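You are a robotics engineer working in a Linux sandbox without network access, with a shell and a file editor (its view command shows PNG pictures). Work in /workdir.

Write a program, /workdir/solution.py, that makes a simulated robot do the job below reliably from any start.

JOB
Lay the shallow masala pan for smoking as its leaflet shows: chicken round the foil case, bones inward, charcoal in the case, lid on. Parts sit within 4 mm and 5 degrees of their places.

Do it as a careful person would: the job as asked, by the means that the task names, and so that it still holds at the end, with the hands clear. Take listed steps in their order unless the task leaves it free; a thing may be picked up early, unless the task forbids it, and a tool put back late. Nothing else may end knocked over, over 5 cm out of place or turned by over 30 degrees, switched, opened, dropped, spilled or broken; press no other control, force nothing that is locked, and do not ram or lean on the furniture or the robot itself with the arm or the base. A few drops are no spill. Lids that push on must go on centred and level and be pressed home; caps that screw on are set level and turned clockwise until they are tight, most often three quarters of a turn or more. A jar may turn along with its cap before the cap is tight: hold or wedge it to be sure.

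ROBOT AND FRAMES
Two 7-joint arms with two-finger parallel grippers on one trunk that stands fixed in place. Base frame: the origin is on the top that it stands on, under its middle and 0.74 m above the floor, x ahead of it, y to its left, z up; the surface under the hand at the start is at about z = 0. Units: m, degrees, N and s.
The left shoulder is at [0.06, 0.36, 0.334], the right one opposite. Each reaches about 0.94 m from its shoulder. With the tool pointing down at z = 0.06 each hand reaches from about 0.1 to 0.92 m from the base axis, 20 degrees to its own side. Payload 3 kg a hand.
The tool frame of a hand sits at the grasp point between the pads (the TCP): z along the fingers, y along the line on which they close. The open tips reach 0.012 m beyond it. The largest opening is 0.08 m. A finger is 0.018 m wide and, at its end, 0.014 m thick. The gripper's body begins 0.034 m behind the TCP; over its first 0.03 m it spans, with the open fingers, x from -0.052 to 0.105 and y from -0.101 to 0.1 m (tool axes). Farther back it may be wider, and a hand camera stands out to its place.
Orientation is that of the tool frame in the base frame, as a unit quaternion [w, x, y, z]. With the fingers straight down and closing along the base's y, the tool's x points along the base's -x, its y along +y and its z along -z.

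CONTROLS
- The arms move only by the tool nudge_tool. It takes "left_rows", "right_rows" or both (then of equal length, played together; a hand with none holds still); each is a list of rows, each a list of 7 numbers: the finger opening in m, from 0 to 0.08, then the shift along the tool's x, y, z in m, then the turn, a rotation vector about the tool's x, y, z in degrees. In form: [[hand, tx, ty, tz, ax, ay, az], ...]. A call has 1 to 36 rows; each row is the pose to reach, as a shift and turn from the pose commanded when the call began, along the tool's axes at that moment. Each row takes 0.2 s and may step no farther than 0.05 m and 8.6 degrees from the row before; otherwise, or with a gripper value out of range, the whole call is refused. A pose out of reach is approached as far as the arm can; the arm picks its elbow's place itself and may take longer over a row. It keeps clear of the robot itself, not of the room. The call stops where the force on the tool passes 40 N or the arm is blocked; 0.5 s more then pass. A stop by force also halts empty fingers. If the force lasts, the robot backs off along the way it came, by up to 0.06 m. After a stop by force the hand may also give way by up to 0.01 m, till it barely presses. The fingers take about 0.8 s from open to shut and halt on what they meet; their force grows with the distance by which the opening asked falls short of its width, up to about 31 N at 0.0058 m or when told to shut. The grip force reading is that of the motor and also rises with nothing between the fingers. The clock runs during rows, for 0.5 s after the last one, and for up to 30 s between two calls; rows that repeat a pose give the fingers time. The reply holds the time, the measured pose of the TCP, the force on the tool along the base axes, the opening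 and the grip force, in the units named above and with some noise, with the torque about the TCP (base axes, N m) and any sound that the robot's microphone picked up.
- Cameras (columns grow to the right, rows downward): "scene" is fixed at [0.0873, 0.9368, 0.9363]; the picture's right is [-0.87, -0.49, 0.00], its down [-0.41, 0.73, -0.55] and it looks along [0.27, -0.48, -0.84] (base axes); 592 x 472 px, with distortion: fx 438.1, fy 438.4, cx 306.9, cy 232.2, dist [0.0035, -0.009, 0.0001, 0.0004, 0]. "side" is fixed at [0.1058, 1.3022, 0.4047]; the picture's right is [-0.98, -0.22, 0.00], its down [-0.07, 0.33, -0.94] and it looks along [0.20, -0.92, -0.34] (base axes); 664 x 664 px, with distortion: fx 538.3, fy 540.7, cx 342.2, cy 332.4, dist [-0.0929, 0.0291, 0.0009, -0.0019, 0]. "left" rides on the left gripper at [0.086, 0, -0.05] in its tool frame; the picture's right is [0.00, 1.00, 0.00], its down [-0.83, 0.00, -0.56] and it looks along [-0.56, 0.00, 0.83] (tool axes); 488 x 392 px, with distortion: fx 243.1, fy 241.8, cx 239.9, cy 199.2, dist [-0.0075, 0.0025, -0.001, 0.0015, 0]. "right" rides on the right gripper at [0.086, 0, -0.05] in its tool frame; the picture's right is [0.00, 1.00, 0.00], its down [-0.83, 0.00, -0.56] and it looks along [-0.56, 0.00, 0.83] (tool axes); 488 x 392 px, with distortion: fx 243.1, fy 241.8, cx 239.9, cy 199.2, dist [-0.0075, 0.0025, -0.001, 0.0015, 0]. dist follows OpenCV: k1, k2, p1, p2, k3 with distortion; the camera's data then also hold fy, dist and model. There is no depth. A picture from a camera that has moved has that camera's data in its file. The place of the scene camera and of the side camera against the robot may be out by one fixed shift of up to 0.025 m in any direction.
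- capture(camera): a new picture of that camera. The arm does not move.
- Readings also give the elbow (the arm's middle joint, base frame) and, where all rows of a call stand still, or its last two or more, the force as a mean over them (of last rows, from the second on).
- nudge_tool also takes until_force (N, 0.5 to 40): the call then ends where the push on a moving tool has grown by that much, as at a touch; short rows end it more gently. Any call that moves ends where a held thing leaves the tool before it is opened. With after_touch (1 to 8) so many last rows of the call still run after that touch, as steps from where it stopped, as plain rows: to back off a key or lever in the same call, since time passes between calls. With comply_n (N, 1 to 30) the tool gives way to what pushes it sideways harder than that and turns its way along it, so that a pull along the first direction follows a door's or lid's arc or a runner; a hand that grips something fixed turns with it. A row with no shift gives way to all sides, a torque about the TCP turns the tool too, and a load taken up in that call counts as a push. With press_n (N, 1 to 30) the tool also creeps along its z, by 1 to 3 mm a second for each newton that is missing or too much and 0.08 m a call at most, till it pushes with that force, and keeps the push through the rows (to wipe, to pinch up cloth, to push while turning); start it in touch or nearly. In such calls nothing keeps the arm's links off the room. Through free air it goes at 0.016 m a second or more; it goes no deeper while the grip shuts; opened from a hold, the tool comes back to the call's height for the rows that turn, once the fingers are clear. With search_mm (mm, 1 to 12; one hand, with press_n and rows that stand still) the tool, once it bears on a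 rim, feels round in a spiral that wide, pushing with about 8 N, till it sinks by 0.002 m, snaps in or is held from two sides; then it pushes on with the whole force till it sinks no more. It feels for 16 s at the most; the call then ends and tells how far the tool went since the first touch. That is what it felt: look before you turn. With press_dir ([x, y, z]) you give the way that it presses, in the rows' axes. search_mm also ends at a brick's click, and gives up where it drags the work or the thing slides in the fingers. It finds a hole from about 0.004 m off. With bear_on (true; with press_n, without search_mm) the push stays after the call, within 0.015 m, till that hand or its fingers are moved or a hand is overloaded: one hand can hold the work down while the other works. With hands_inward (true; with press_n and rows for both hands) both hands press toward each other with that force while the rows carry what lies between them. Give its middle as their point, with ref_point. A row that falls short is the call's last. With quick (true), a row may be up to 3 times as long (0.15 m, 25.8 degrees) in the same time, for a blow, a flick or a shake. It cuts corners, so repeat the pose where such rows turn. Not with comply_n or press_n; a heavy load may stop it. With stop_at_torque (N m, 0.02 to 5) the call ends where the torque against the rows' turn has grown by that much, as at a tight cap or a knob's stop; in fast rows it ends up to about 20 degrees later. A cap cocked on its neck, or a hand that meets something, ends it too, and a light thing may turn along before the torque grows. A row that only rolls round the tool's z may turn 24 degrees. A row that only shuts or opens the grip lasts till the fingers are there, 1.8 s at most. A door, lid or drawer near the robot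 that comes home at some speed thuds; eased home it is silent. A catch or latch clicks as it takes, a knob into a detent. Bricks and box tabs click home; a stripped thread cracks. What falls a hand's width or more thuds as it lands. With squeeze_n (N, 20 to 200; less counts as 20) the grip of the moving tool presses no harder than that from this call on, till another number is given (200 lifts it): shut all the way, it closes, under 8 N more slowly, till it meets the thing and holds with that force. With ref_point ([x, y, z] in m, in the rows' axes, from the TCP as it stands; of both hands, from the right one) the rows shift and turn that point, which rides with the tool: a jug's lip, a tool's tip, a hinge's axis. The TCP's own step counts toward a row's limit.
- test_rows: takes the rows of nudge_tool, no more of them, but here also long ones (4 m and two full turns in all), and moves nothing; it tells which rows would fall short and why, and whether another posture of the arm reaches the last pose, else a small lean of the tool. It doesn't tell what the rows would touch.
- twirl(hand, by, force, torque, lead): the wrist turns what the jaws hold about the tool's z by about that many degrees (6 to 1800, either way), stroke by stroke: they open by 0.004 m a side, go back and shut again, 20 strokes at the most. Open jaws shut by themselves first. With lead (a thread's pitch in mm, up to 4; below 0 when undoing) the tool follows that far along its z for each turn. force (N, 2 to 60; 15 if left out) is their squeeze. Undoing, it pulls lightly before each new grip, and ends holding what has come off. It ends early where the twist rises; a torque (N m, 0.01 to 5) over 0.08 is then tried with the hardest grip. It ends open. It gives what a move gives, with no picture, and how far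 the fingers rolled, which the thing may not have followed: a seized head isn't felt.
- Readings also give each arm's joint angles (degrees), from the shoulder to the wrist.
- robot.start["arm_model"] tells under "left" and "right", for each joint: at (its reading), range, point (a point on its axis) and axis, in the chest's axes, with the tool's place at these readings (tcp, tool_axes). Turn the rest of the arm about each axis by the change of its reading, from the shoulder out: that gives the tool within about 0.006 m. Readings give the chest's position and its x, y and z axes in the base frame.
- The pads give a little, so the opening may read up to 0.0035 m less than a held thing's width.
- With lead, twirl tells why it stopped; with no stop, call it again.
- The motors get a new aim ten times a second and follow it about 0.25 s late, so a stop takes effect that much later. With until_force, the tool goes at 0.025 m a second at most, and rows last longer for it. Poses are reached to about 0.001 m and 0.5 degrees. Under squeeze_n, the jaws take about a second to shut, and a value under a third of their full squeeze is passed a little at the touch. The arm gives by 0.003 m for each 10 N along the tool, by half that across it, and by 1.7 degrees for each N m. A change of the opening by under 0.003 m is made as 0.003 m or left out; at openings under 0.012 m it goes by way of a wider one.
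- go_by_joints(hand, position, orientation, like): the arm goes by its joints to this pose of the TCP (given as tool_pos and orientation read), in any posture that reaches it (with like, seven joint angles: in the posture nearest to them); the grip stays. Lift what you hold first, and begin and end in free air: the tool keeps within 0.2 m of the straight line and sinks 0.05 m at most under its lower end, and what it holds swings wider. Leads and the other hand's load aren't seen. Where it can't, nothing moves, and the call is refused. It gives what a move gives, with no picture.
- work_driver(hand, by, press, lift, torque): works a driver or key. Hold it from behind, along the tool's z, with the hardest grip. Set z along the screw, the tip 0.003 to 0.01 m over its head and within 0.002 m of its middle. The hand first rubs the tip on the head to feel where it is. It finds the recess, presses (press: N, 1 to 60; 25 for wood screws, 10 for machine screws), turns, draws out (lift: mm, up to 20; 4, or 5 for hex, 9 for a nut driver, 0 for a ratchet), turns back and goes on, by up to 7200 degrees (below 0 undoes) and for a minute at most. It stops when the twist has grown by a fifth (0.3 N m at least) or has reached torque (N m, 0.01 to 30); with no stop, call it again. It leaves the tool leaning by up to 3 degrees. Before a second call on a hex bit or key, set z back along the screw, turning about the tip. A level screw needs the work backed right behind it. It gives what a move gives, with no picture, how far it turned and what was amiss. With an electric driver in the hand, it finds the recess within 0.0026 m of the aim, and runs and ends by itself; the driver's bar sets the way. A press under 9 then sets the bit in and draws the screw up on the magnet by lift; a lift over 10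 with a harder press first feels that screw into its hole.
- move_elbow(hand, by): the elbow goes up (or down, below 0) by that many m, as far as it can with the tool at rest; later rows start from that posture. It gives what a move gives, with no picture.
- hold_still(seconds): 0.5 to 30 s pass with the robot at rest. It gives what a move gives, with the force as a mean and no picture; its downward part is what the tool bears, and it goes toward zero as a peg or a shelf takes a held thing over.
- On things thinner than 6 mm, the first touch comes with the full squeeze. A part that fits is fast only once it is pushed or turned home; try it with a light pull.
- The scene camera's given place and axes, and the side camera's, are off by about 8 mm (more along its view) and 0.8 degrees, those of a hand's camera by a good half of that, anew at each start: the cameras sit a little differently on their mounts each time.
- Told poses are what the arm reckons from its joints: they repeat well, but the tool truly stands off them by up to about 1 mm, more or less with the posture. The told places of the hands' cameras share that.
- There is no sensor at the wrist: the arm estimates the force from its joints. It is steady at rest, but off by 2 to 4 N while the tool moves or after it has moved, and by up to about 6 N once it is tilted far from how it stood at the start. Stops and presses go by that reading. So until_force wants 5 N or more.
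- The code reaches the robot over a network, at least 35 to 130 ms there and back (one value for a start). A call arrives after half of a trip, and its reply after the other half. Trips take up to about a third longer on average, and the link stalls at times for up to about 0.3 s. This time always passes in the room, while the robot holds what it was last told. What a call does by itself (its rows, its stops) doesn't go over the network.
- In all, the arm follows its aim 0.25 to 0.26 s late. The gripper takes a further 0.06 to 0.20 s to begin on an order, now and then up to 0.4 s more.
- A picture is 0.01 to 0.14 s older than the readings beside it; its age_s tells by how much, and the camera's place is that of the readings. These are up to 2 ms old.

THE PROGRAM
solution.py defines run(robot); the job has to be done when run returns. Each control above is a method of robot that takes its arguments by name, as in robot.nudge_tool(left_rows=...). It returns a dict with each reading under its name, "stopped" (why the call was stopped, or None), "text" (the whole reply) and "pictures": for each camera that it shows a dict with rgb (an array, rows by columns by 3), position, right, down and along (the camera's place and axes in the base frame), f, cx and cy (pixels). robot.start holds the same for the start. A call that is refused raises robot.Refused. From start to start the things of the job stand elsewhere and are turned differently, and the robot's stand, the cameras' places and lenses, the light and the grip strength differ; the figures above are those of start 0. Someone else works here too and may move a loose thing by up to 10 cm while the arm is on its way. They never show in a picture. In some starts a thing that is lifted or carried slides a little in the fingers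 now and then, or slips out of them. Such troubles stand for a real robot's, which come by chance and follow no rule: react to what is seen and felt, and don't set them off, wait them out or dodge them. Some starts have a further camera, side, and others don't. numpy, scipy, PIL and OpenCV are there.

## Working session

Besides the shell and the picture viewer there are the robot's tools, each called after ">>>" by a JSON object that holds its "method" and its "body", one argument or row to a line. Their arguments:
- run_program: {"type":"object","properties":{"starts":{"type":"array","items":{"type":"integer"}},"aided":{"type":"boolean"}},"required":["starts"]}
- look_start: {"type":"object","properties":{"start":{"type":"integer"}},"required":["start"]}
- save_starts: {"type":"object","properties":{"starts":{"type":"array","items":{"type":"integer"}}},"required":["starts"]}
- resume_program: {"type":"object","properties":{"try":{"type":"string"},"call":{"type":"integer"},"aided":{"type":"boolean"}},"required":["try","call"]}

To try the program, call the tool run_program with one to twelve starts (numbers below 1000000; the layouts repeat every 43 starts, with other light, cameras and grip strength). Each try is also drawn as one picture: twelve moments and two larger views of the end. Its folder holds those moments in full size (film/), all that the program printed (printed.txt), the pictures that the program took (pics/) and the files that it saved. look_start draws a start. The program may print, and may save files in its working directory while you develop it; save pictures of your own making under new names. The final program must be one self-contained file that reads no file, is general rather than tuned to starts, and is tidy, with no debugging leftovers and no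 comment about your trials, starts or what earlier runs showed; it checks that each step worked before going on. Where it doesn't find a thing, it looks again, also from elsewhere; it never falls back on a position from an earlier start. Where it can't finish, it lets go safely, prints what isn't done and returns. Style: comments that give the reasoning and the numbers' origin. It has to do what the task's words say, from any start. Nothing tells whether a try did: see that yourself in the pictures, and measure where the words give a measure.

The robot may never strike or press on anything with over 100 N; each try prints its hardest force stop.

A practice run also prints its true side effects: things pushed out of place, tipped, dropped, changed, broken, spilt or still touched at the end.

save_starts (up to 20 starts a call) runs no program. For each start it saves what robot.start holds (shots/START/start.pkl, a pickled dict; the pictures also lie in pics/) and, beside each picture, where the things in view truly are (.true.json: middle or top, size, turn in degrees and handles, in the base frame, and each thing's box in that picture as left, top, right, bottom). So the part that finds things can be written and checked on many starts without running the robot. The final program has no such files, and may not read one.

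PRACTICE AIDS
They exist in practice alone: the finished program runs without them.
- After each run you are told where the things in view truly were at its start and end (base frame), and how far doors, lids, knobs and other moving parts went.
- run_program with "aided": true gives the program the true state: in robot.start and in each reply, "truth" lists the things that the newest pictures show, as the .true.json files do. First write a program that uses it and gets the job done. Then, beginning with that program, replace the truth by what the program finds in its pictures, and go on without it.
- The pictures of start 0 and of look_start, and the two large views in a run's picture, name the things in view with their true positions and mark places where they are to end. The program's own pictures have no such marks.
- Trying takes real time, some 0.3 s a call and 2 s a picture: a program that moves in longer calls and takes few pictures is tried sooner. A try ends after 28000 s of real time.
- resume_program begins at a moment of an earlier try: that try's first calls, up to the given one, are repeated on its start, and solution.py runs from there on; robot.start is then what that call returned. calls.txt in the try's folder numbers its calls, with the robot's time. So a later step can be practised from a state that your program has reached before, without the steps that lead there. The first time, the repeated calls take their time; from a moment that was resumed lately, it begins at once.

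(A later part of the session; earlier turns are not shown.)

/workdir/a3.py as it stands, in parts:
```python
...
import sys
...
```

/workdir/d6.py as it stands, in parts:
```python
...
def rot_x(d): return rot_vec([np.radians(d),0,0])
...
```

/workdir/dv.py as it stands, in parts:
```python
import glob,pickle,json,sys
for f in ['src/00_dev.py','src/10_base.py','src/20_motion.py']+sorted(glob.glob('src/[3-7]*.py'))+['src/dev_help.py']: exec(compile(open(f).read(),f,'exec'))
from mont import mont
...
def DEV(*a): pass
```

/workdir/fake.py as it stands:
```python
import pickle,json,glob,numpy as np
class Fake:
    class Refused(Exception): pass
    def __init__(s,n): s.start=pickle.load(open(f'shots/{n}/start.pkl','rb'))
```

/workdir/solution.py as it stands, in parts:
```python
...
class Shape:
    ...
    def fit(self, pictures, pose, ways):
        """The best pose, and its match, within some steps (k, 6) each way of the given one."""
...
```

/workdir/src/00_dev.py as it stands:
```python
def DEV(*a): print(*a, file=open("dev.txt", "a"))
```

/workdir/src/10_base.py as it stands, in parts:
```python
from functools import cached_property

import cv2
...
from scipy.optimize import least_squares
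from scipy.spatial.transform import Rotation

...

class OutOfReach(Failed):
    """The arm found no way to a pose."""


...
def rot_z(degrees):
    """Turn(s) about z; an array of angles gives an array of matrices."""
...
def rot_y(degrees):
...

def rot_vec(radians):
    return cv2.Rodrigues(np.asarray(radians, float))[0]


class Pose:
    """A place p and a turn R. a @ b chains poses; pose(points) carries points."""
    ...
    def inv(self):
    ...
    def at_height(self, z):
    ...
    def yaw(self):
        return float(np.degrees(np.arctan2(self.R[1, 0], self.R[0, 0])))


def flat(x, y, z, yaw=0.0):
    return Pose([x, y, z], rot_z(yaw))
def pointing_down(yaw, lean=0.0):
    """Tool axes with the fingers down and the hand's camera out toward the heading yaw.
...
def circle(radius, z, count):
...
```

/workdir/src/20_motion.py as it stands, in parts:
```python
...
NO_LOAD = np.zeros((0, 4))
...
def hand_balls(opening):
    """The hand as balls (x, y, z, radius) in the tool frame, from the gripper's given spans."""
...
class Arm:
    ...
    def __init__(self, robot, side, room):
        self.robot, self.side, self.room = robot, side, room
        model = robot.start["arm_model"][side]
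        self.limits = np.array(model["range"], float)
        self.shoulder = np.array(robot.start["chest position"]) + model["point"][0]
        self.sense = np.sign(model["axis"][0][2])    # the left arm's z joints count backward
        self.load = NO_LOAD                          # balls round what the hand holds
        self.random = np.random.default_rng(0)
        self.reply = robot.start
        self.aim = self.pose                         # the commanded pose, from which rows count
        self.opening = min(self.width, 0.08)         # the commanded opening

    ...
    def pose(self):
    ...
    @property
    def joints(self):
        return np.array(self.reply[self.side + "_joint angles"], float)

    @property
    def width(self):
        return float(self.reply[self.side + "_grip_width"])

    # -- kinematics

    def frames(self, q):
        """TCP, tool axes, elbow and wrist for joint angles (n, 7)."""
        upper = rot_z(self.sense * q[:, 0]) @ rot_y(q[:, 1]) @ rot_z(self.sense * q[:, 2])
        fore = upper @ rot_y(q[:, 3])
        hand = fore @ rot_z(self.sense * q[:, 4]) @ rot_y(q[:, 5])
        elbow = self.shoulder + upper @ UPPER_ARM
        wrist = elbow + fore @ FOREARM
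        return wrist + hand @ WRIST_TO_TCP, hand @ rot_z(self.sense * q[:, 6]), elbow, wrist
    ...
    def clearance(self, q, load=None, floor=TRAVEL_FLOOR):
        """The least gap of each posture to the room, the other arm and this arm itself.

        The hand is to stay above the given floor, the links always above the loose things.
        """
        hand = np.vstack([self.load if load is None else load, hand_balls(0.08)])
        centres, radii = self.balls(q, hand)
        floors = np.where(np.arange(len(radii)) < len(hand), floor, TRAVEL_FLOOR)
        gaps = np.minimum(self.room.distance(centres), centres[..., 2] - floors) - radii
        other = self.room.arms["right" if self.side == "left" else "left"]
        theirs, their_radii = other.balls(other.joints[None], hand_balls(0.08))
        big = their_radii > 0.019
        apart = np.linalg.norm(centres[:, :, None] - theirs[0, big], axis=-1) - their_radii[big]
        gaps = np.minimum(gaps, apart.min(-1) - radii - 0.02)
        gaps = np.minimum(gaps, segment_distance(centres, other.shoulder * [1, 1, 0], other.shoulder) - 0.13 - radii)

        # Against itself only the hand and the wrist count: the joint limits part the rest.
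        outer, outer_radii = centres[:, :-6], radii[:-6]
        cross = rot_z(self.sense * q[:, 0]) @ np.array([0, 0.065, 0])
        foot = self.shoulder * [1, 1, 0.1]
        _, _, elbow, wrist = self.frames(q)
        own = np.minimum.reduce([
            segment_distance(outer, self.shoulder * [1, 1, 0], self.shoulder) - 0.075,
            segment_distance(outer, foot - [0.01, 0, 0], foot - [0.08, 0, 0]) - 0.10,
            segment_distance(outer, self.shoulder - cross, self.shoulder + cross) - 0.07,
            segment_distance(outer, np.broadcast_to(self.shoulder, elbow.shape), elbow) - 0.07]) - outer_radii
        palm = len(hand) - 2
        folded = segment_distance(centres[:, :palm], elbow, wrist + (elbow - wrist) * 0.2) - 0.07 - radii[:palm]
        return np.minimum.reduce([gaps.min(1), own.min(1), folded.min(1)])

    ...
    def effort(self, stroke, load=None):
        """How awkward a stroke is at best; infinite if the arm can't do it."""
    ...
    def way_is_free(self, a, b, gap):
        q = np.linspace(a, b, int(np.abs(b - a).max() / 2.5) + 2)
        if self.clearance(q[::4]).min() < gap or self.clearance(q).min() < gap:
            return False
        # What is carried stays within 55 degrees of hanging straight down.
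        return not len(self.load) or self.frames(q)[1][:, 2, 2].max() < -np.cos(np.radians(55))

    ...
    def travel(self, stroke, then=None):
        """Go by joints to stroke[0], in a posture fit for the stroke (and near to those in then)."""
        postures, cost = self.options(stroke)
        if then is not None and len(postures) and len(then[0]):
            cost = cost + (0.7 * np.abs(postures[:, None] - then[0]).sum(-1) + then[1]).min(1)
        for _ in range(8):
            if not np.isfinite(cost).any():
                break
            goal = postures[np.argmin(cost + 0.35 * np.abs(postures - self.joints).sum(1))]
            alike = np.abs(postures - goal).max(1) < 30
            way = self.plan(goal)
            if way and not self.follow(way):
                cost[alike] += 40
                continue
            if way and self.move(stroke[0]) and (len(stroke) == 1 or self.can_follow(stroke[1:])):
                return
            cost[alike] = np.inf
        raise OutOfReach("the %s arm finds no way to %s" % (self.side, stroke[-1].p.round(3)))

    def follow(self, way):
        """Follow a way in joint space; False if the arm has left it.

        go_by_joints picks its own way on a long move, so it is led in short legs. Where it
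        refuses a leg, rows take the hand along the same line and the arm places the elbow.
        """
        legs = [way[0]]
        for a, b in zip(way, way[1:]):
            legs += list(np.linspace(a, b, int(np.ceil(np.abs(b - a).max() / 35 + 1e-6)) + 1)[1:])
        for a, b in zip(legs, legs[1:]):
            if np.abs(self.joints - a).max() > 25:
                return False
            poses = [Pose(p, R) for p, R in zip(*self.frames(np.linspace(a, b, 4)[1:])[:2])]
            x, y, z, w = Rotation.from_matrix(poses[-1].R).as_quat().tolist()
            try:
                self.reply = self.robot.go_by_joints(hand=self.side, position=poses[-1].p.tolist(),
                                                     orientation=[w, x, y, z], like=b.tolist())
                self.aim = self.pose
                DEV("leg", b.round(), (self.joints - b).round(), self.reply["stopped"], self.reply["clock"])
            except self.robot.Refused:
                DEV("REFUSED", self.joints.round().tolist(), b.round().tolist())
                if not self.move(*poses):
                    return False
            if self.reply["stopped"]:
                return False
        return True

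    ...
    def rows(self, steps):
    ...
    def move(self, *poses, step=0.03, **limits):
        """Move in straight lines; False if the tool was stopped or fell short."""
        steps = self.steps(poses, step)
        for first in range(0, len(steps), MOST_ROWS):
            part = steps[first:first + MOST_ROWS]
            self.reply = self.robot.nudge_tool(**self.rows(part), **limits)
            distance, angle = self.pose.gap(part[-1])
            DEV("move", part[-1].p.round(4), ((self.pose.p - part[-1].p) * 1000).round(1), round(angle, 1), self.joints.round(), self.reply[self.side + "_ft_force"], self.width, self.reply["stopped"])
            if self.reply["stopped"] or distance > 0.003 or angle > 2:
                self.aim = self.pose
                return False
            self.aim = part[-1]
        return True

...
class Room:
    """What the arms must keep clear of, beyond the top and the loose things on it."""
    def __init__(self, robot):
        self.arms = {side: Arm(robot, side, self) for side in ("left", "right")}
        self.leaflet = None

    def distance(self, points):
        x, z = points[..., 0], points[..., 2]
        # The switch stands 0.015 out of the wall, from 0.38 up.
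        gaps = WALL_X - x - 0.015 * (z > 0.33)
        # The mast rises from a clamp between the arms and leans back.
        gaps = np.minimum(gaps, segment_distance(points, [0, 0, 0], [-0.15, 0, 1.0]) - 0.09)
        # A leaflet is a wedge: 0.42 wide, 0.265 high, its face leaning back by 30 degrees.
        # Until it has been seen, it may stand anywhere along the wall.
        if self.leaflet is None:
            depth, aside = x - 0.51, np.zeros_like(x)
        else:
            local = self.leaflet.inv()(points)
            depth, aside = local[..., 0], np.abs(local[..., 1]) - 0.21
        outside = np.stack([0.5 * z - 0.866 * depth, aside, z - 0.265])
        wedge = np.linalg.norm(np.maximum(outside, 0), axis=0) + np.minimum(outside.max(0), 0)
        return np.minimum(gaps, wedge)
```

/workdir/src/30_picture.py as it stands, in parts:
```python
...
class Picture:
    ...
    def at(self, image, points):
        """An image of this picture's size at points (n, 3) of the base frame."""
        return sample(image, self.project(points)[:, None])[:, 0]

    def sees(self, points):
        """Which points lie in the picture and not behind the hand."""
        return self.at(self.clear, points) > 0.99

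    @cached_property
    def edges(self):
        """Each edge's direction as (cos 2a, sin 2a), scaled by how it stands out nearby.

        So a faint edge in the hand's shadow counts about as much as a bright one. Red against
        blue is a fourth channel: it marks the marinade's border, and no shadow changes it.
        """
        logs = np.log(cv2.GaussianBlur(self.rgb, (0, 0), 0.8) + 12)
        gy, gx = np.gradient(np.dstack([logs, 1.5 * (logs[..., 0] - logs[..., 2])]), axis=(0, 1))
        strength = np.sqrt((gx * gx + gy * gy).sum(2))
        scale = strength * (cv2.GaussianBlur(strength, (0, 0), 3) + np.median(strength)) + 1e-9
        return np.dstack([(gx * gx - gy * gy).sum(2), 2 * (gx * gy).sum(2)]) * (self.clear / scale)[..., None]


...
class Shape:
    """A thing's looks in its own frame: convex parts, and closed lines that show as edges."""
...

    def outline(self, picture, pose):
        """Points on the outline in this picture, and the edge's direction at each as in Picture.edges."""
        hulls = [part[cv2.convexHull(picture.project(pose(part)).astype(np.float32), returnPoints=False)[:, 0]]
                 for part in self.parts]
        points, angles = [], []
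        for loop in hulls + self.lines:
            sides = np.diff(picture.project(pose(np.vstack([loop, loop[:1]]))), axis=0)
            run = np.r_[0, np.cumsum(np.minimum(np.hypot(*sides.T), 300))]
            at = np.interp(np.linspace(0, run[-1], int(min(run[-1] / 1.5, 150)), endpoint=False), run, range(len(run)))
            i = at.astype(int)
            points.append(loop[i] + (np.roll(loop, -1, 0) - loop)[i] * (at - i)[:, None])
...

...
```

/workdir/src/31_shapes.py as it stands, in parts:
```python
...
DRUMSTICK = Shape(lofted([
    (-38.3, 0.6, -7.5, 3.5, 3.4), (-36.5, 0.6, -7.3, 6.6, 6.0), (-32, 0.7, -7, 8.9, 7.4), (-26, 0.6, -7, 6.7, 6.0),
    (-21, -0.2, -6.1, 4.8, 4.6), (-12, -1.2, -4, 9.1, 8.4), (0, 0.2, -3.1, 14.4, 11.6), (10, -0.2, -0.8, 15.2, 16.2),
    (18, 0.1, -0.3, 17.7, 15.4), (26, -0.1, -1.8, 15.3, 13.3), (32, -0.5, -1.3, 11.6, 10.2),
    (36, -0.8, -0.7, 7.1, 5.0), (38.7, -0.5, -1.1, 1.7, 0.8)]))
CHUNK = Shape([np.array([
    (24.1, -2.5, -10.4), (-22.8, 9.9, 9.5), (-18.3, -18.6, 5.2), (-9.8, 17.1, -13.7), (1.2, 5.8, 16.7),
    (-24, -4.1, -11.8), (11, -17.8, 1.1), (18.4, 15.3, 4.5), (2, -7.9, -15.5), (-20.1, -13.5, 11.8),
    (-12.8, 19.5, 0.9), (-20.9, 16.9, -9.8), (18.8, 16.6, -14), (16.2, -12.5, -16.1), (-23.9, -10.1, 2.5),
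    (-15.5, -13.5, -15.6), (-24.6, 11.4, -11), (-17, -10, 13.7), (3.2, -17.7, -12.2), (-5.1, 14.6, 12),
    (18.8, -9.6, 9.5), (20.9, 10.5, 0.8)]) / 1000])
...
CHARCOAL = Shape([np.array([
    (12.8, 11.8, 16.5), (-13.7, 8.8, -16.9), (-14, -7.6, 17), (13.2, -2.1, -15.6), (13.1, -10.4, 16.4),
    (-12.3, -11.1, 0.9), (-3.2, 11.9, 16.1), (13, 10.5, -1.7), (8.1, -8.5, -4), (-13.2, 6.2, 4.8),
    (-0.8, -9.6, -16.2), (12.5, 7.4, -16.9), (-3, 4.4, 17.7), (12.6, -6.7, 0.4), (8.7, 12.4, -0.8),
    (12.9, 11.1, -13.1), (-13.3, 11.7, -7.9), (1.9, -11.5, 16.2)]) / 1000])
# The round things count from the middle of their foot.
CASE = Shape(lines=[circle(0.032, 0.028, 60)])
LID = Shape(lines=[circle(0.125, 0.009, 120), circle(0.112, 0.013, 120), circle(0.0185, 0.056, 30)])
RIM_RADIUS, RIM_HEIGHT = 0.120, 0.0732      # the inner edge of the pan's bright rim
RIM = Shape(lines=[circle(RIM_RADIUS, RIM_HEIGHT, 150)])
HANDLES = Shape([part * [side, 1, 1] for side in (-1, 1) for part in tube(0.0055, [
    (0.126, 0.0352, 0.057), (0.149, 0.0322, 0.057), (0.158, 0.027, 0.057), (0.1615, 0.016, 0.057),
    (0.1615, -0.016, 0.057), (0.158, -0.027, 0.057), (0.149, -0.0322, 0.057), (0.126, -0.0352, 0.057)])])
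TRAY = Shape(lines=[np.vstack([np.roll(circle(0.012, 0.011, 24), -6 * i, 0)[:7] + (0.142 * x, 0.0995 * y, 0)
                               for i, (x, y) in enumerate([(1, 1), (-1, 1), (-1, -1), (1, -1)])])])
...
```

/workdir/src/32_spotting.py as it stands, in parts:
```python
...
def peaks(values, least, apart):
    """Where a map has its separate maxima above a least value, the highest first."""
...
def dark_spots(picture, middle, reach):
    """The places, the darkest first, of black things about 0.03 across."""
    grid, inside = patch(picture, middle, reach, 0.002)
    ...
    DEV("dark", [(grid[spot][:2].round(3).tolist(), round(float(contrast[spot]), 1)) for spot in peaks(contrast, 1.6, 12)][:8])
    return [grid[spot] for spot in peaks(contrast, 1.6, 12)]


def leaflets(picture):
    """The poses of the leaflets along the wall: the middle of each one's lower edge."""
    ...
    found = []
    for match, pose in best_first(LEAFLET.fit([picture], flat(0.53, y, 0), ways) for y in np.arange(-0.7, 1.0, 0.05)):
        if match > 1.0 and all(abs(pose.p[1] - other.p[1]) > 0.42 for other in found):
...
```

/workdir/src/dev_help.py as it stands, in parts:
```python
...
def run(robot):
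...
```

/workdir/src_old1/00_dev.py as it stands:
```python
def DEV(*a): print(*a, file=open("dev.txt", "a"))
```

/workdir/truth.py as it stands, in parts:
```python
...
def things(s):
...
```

View /workdir/v/a.png

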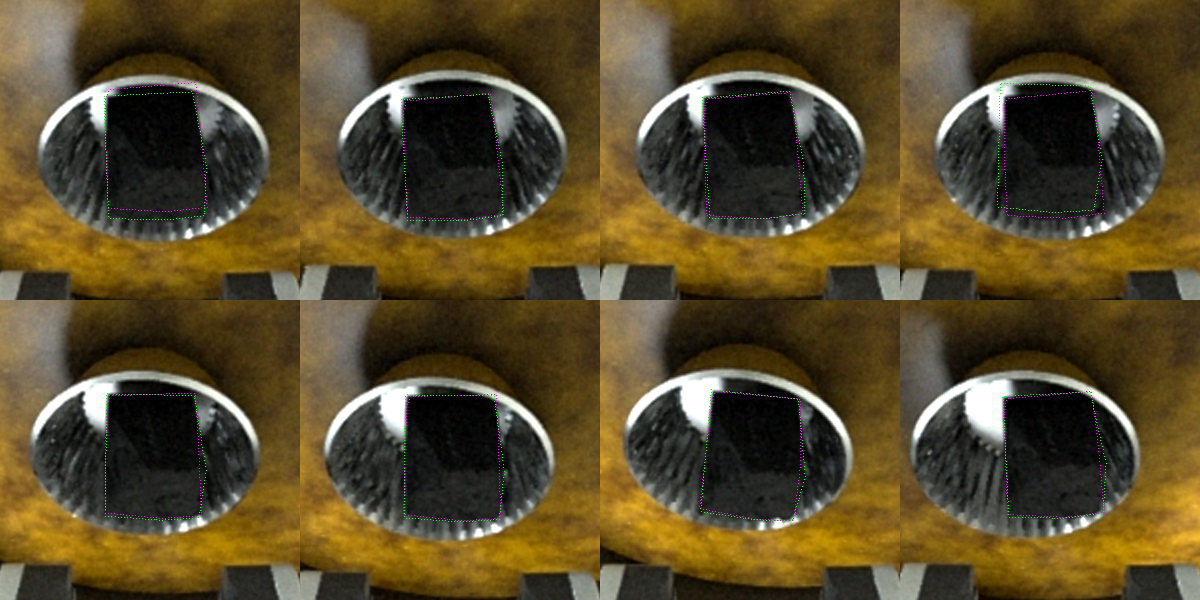

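```bash
cd /workdir; python3 - <<'EOF'
import re
# ---- base
s=open('src/10_base.py').read()
s=s.replace("from functools import cached_property\n","from collections import namedtuple\nfrom functools import cached_property\n")
s=s.replace('''class OutOfReach(Failed):
    """The arm found no way to a pose."""
''','''class Setback(Failed):
    """A step that went amiss, and that a new look and a new try may mend."""
''')
s=s.replace('''def rot_vec(radians):''','''def rot_x(degrees):
    return rot_z(-90) @ rot_y(degrees) @ rot_z(90)


def rot_vec(radians):''')
s=s.replace('''        return float(np.degrees(np.arctan2(self.R[1, 0], self.R[0, 0])))


''','''        return heading(self.R[:, 0])


def heading(vector):
    return float(np.degrees(np.arctan2(vector[1], vector[0])))


def apart(a, b):
    """The level distance between two points."""
    return float(np.hypot(a[0] - b[0], a[1] - b[1]))


''')
s+='''

def thinned(points, spacing):
    """One of the points for each cube of that size."""
    return points[np.unique(np.round(points / spacing), axis=0, return_index=True)[1]]
'''
open('src/10_base.py','w').write(s)
# ---- motion
s=open('src/20_motion.py').read()
s=re.sub(r'\n *DEV\(.*','',s)
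s=s.replace("raise OutOfReach(","raise Setback(")
s=s.replace('''        self.random = np.random''','''        self.held_width = 0.0                        # how wide that was between the pads
        self.random = np.random''')
s=s.replace('''    # -- kinematics
''','''    def note(self, reply):
        """Take in a reply. The fingers keep squeezing, so they close up if the load is gone."""
        self.reply = reply
        if len(self.load) and self.width < self.held_width - 0.012:
            self.load, self.aim = NO_LOAD, self.pose
            raise Setback("it has slipped out of the fingers")

    # -- kinematics
''')
s=s.replace('''                self.reply = self.robot.go_by_joints(hand=self.side, position=poses[-1].p.tolist(),
                                                     orientation=[w, x, y, z], like=b.tolist())''','''                self.note(self.robot.go_by_joints(hand=self.side, position=poses[-1].p.tolist(),
                                                  orientation=[w, x, y, z], like=b.tolist()))''')
s=s.replace("self.reply = self.robot.nudge_tool(**self.rows(part), **limits)","self.note(self.robot.nudge_tool(**self.rows(part), **limits))")
s=s.replace("within 55 degrees","within 60 degrees").replace("np.radians(55)","np.radians(60)")
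s=s.replace("self.leaflet = None","self.leaflets = []")
a=s.index("        # Until it has been seen"); 
s=s[:a]+'''        # Until one has been seen, it may stand anywhere along the wall.
        for local in [leaflet.inv()(points) for leaflet in self.leaflets] or [points * [1, 0, 1] - [0.51, 0, 0]]:
            outside = np.stack([0.5 * z - 0.866 * local[..., 0], np.abs(local[..., 1]) - 0.21, z - 0.265])
            gaps = np.minimum(gaps, np.linalg.norm(np.maximum(outside, 0), axis=0) + np.minimum(outside.max(0), 0))
        return gaps
'''
open('src/20_motion.py','w').write(s)
# ---- picture
s=open('src/30_picture.py').read()
s=s.replace('''    def outline(self, picture, pose):''','''    @cached_property
    def points(self):
        """Points all over it, some 4 mm apart."""
        cloud = [(part[:, None] + part) / 2 for part in self.parts]
        cloud += [np.linspace(line, np.roll(line, -1, 0), 60) for line in self.lines]
        return thinned(np.vstack([points.reshape(-1, 3) for points in cloud]), 0.004)

    def outline(self, picture, pose):''')
open('src/30_picture.py','w').write(s)
s=open('src/31_shapes.py').read()
s=s.replace("CASE = Shape(lines=[circle(0.032, 0.028, 60)])","CASE = Shape(lines=[circle(0.032, 0.028, 60), circle(0.0205, 0.003, 60)])")
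open('src/31_shapes.py','w').write(s)
EOF
cat > d9.py <<'EOF'
from dv import *
import time
from fake import Fake
def gap(tool,opening,points):
    b=hand_balls(opening); d=points[None]-tool(b[:,:3])[:,None]; d[...,2]=np.minimum(d[...,2],0); g=np.linalg.norm(d,axis=-1).min(1)-b[:,3]
    return round(g.min()*1000,1),b[g.argmin()].round(3).tolist()
print([len(S.points) for S in (DRUMSTICK,CHUNK,CHARCOAL,CASE,LID,RIM,HANDLES,TRAY)])
pl={a:Pose(rot_z(a)@[0.084 if a%120==90 else 0.0757,0,0.0236],rot_z(a)) for a in range(10,360,40)}
S=lambda a: CHUNK if a%120==90 else DRUMSTICK
GD=Pose([0.002,0,0.002],pointing_down(0,35)); GC=Pose([-0.006,0,0.005],pointing_down(0,35.5))
for a,G,o in ((10,GD,0.038),(50,GD,0.038),(90,GC,0.043),(90,GC,0.046)):
    t=pl[a]@G; print(a,o,'rim',gap(t,o,RIM.points),'case',gap(t,o,CASE.points+[0,0,0.008]),'others',gap(t,o,np.vstack([pl[b](S(b).points) for b in pl if b!=a])))
for z in (0.032,0.04): t=Pose([0,0,z],pointing_down(180)); print('case',gap(t,0.074,RIM.points),gap(t,0.074,np.vstack([pl[b](S(b).points) for b in pl])))
# tray
D=lambda x,y:Pose([x,y,0.0195])
print('side',gap(D(0,0)@GD,0.044,D(0,0.068)(DRUMSTICK.points)),'behind',gap(D(0,0)@GD,0.044,D(-0.098,0)(DRUMSTICK.points)),'ahead',gap(D(0,0)@GD,0.044,D(0.098,0)(DRUMSTICK.points)),'chunk side',gap(D(0,0)@GD,0.044,D(0,0.068)(CHUNK.points)),'rim',gap(D(-0.098,0.068)@GD,0.044,TRAY.points))
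print('chunk behind',gap(D(0,0)@GC,0.052,D(-0.098,0)(CHUNK.points)))
room=Room(Fake(1)); L=room.arms['left']; t0=time.time(); g=Pose([0.3,0.7,0.02],pointing_down(0,35))
for i in range(10): L.effort([g.at_height(0.12),g.at_height(0.06),g])
print((time.time()-t0)/10)
from a3 import things
print({(t['name'],tuple(t['size'])) for s in range(43) for t in things(s)})
EOF
python3 d9.py | sed 's/np.float64//g'
```

```text
[606, 217, 131, 104, 512, 240, 724, 242]
10 0.038 rim ((3.9), [0.0, -0.084, -0.054, 0.02]) case ((14.6), [-0.036, 0.0, -0.066, 0.017]) others ((-1.2), [0.0, 0.028, -0.008, 0.01])
50 0.038 rim ((3.9), [0.0, 0.084, -0.054, 0.02]) case ((14.6), [-0.036, 0.0, -0.066, 0.017]) others ((-1.6), [0.0, -0.033, -0.024, 0.012])
90 0.043 rim ((3.9), [0.0, 0.084, -0.054, 0.02]) case ((15.9), [-0.047, 0.0, -0.051, 0.007]) others ((4.5), [0.0, 0.03, -0.008, 0.01])
90 0.046 rim ((3.9), [0.0, 0.084, -0.054, 0.02]) case ((15.9), [-0.047, 0.0, -0.051, 0.007]) others ((3.3), [0.0, 0.032, -0.008, 0.01])
case ((14.3), [0.086, 0.0, -0.054, 0.022]) ((0.5), [0.003, -0.044, 0.005, 0.007])
case ((17.9), [0.086, 0.0, -0.054, 0.022]) ((7.2), [0.003, -0.044, 0.005, 0.007])
side ((15.4), [0.0, -0.031, -0.008, 0.01]) behind ((0.4), [-0.047, 0.0, -0.051, 0.007]) ahead ((51.4), [0.003, -0.029, 0.005, 0.007]) chunk side ((9.6), [0.0, -0.031, -0.008, 0.01]) rim ((8.3), [-0.003, -0.029, 0.005, 0.007])
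chunk behind ((6.7), [-0.047, 0.0, -0.051, 0.007])
0.181015682220459Traceback (most recent call last):
  File "/workdir/d9.py", line 22, in <module>
    print({(t['name'],tuple(t['size'])) for s in range(43) for t in things(s)})
                            ~^^^^^^^^
KeyError: 'size'
```

```bash
cd /workdir; python3 - <<'EOF'
s=open('src/20_motion.py').read()
s=s.replace('''        apart = np.linalg.norm(centres[:, :, None] - theirs[0, big], axis=-1) - their_radii[big]
        gaps = np.minimum(gaps, apart.min(-1) - radii - 0.02)
''','''        between = cdist(centres.reshape(-1, 3), theirs[0, big]) - their_radii[big]
        gaps = np.minimum(gaps, between.min(1).reshape(gaps.shape) - radii - 0.02)
''').replace("big = their_radii > 0.019","big = their_radii > 0.019")
open('src/20_motion.py','w').write(s)
s=open('src/10_base.py').read()
s=s.replace("from scipy.spatial.transform","from scipy.spatial.distance import cdist\nfrom scipy.spatial.transform")
open('src/10_base.py','w').write(s)
EOF
cat > d10.py <<'EOF'
from dv import *
import time,cProfile,pstats
from fake import Fake
from truth import things
print({(t['name'],tuple(t.get('size',()))) for s in range(43) for t in things(s)})
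room=Room(Fake(1)); L=room.arms['left']; g=Pose([0.3,0.7,0.02],pointing_down(0,35))
cProfile.run("for i in range(10): L.effort([g.at_height(0.12),g.at_height(0.06),g])",'/tmp/p'); pstats.Stats('/tmp/p').sort_stats('tottime').print_stats(7)
EOF
python3 d10.py | cut -c1-1500; python3 mont.py v/a.png 4 440 shots/{3,8,15,22,29,32,36,40}/pics/*scene.png
```

```text
{('marinated thigh chunk', (0.049, 0.04, 0.032)), ('kebab stand leaflet', (0.42, 0.193, 0.265)), ('marinated drumstick', (0.078, 0.035, 0.03)), ('pleated foil case', (0.064, 0.064, 0.029)), ('shallow masala pan', (0.334, 0.246, 0.075)), ('charcoal chunk', (0.027, 0.024, 0.034)), ('steel chicken tray', (0.225, 0.31, 0.012)), ('domed pan lid', (0.249, 0.249, 0.058)), ('light switch rocker', ()), ('smoking leaflet', (0.42, 0.193, 0.265)), ('green tikka cube', (0.031, 0.031, 0.027)), ('orange tikka cube', (0.032, 0.032, 0.028))}
Thu Dec 31 00:16:30 2026    /tmp/p

         117856 function calls in 0.834 seconds

   Ordered by: internal time
   List reduced from 149 to 7 due to restriction <7>

   ncalls  tottime  percall  cumtime  percall filename:lineno(function)
     2250    0.273    0.000    0.273    0.000 {method 'reduce' of 'numpy.ufunc' objects}
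      420    0.158    0.000    0.310    0.001 src/10_base.py:109(segment_distance)
       60    0.099    0.002    0.100    0.002 {built-in method scipy.spatial._distance_pybind.cdist_euclidean}
       60    0.042    0.001    0.646    0.011 src/20_motion.py:129(clearance)
       10    0.034    0.003    0.833    0.083 src/20_motion.py:161(options)
      300    0.032    0.000    0.032    0.000 {built-in method numpy._core._multiarray_umath.c_einsum}
       60    0.021    0.000    0.059    0.001 src/20_motion.py:84(postures)
```

View /workdir/v/a.png

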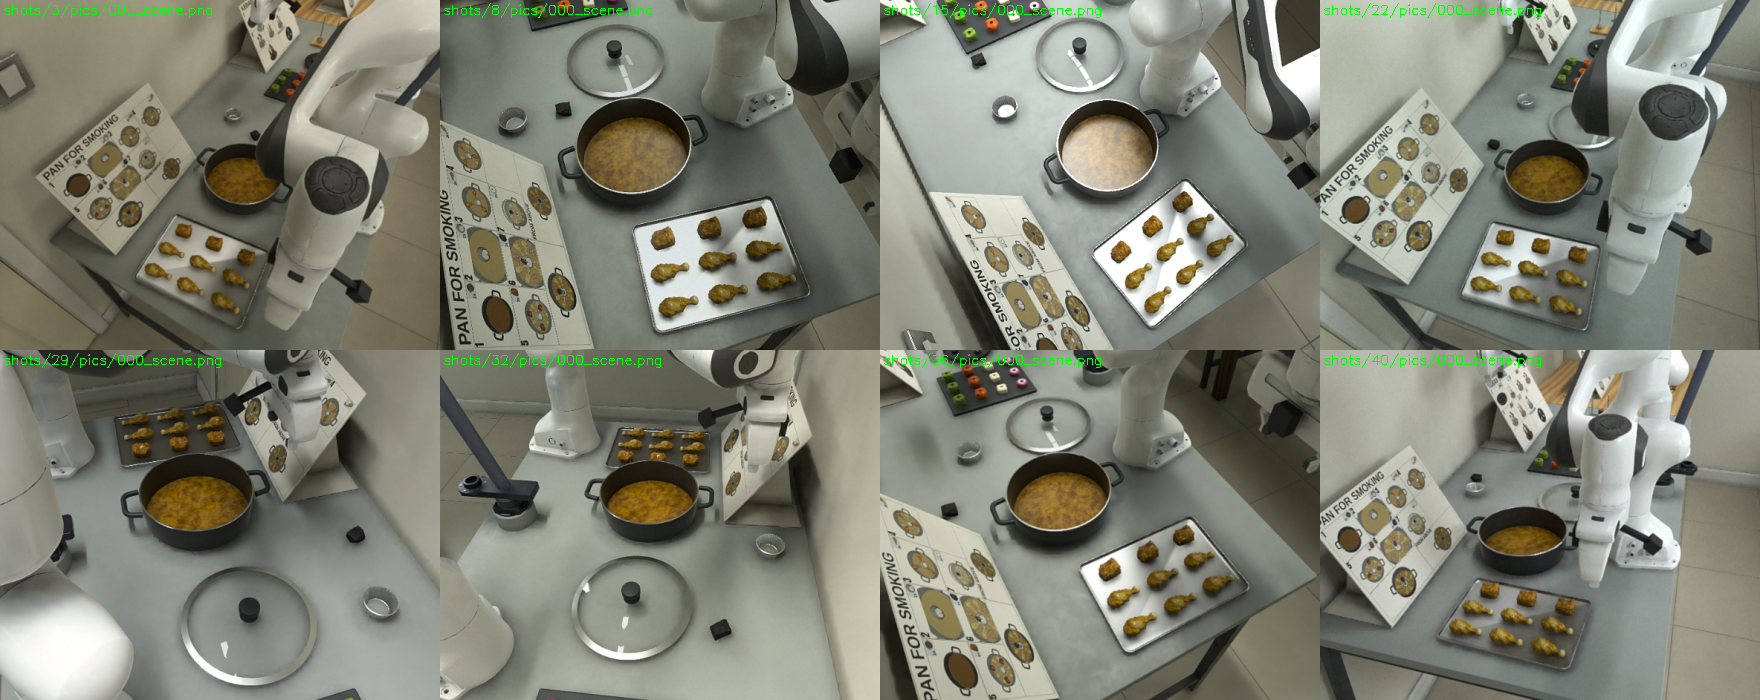

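```bash
cd /workdir; cat > src/40_things.py <<'EOF'


# ---------------------------------------------------------------- the things

MASALA, TRAY_FLOOR, CASE_FLOOR = 0.008, 0.004, 0.003    # how high they lift what lies on them

Grip = namedtuple("Grip", "pose width")     # the tool in the thing's frame; the width between the pads


def resting(shape, turns):
    """The shape turned in each of these ways, with its lowest point at z = 0."""
    return [Pose([0, 0, -(shape.points @ R[2]).min()], R) for R in turns]


class Thing:
    """A loose thing, and where it was last seen."""

    rests = [Pose()]    # the ways in which it may lie on a level surface
    usual = 1           # so many of them come about unless it is dropped
    turn = 0            # degrees between the headings to try in a search; 0 for a round thing
    spacing = 0.004     # and m between the places
    widths = ()         # between the pads, along its x, y and z

    def __init__(self):
        self.pose = None

    @property
    def points(self):
        return self.pose(self.shape.points)

    @property
    def upright(self):
        return self.pose.R[2, 2] > 0.9

    def sweep(self, picture, middle, reach, rests=None):
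        return sweep(self.shape, picture, middle, reach, rests or self.rests[:self.usual], self.turn, self.spacing)

    def hints(self, picture, middle):
        """Where it may be in a picture from afar: scores and poses."""
        return self.sweep(picture, middle, 0.5)

    def looks_right(self, picture, pose):
        return True

    def grips(self):
        """The grips by which it can be laid in its place."""
        return []

    def plain_grips(self):
        """Grips across each of its level axes, with the finger tips 3 to 6 mm above what it lies on."""
        point = [*self.pose.p[:2], self.points[:, 2].min() + 0.0185]
        return [Grip(self.pose.inv() @ Pose(point, pointing_down(heading(axis) + side, lean)), width)
                for lean in (0, 20, -20, 35, -35) for axis, width in zip(self.pose.R.T, self.widths)
                if abs(axis[2]) < 0.5 and width < 0.07 for side in (90, -90)]

    def turning_up(self):
        """A grip for a quarter turn that brings its top up (or sideways first), and how it then rests.

        The hand leans over the end that goes up, so that it is clear of the surface before and after.
        """
        rising = self.pose.R[:, 2] if self.pose.R[2, 2] > -0.5 else self.pose.R[:, 0]
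        frame = flat(*self.pose.p, heading(rising))
        length, _, height = frame.inv()(self.points).max(0)
        tool = frame @ Pose([length - 0.006, 0, height - 0.0055], pointing_down(180, 54))
        width = self.widths[np.argmax(np.abs(frame.R[:, 1] @ self.pose.R))]
        turned = rot_y(np.degrees(np.arcsin(rising[2])) - 90) @ frame.R.T @ self.pose.R
        return Grip(self.pose.inv() @ tool, width), resting(self.shape, [turned])[0]


class Pan(Thing):
    name, shape = "pan", RIM

    @property
    def points(self):
        return self.pose(np.vstack([RIM.points, circle(0.127, 0.075, 150), HANDLES.points]))

    def holds(self, point):
        return apart(point, self.pose.p) < RIM_RADIUS


class Tray(Thing):
    name, shape, turn, spacing = "tray", TRAY, 6, 0.012

    def holds(self, point):
        return (np.abs(self.pose.inv()(point)[:2]) < TRAY.points[:, :2].max(0)).all()


class Lid(Thing):
    name, shape = "lid", LID

    @property
    def points(self):
        return self.pose(np.vstack([LID.points, circle(0.07, 0.03, 60)]))      # with the glass dome


class Case(Thing):
    name, shape, play = "foil case", CASE, 0.012

    def grips(self):
        # High on its flared wall; among the chicken, only the finger tips reach down to its rim.
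        return [Grip(Pose([0, 0, z], pointing_down(yaw, lean)), 0.062)
                for z, lean in ((0.024, 0), (0.024, -20), (0.032, 0)) for yaw in HEADINGS]


class Chicken(Thing):
    turn = 15

    def hints(self, picture, middle):
        return []


class Drumstick(Chicken):
    name, shape, play = "drumstick", DRUMSTICK, 0.008
    rests = [Pose([0, 0, 0.0155])]
    widths = (0.078, 0.030, 0.030)

    def grips(self):
        # Upright, the gripper's body would meet the pan's rim. Leaning by 35 degrees toward
        # the pan's middle, it clears the rim by 4 mm while the TCP is within 0.08 of that middle.
        return [Grip(Pose([0.002, 0, 0.002], pointing_down(0, 35)), 0.030)]


class Chunk(Chicken):
    name, shape, play = "chunk", CHUNK, 0.006
    rests = resting(CHUNK, [np.eye(3), rot_x(180), rot_x(90), rot_x(-90), rot_y(90), rot_y(-90)])
    widths = (0.047, 0.037, 0.031)

    def grips(self):
        # As for a drumstick; it lies farther out, so it is held nearer to its inner end.
        return [Grip(Pose([-0.006, 0, 0.005], pointing_down(0, 35.5)), 0.037)]


class Charcoal(Thing):
    name, shape, play, turn = "charcoal", CHARCOAL, 0.009, 15
    # Its foot is uneven: it stands either plumb or tipped by 7 degrees toward TIPS.
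    TIPS = np.array([0.75, -0.66, 0.0])
    rests = resting(CHARCOAL, [rot_x(92), np.eye(3), rot_vec(np.radians([5.4, 4.3, 0])),
                               rot_x(-90), rot_y(90), rot_y(-90), rot_x(180)])
    usual = 3
    widths = (0.0265, 0.023, 0.034)

    def hints(self, picture, middle):
        return dark_spots(picture, middle + [0, 0, 0.015], 0.5)

    def looks_right(self, picture, pose):
        brightness = picture.rgb.max(2)
        return np.median(picture.at(brightness, pose(0.6 * CHARCOAL.points))) < 0.6 * np.median(brightness)

    def grips(self):
        # By its top, so that the finger tips stay above the case's rim.
        return [Grip(Pose([0, -0.002, 0.0235], self.pose.R.T @ pointing_down(self.pose.yaw + side)), 0.026)
                for side in (90, 270)]


def around(degrees, radius, rest):
    return flat(0, 0, MASALA, degrees) @ Pose([radius, 0, 0]) @ rest


# The leaflet's steps, with the places in its drawing from above (the pan's handles lie along x).
STEPS = ([(Case, Pose([0, 0, MASALA]))]
         + [(Drumstick, around(degrees, 0.0757, Drumstick.rests[0])) for degrees in (10, 130, 250, 50, 170, 290)]
         + [(Chunk, around(degrees, 0.084, Chunk.rests[0])) for degrees in (90, 210, 330)]
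         + [(Charcoal, Pose([0, 0, MASALA + CASE_FLOOR]) @ Charcoal.rests[1])])
EOF
python3 - <<'EOF'
s=open('/workdir/src/32_spotting.py').read()
import re
s=re.sub(r'\n *DEV\(.*','',s)
s=s.replace('"""The places, the darkest first, of black things about 0.03 across."""','"""The contrasts and places of black things about 0.03 across."""')
s=s.replace("return [grid[spot] for spot in peaks(contrast, 1.6, 12)]","return [(contrast[spot], Pose(grid[spot])) for spot in peaks(contrast, 1.6, 12)]")
s=s.replace("def leaflets(picture):","def leaflets(pictures):").replace("LEAFLET.fit([picture], flat","LEAFLET.fit(pictures, flat")
open('/workdir/src/32_spotting.py','w').write(s)
EOF
python3 - <<'EOF'
import os; os.chdir('/workdir')
from dv import *
print([r.p[2].round(4) for r in Charcoal.rests],[r.p[2].round(4) for r in Chunk.rests]); print(rot_x(90).round(2))
EOF
```

```text
[np.float64(0.0121), np.float64(0.0169), np.float64(0.017), np.float64(0.0124), np.float64(0.0132), np.float64(0.014), np.float64(0.0177)] [np.float64(0.0161), np.float64(0.0167), np.float64(0.0186), np.float64(0.0195), np.float64(0.0241), np.float64(0.0246)]
[[ 1.  0.  0.]
 [ 0.  0. -1.]
 [-0.  1.  0.]]
```

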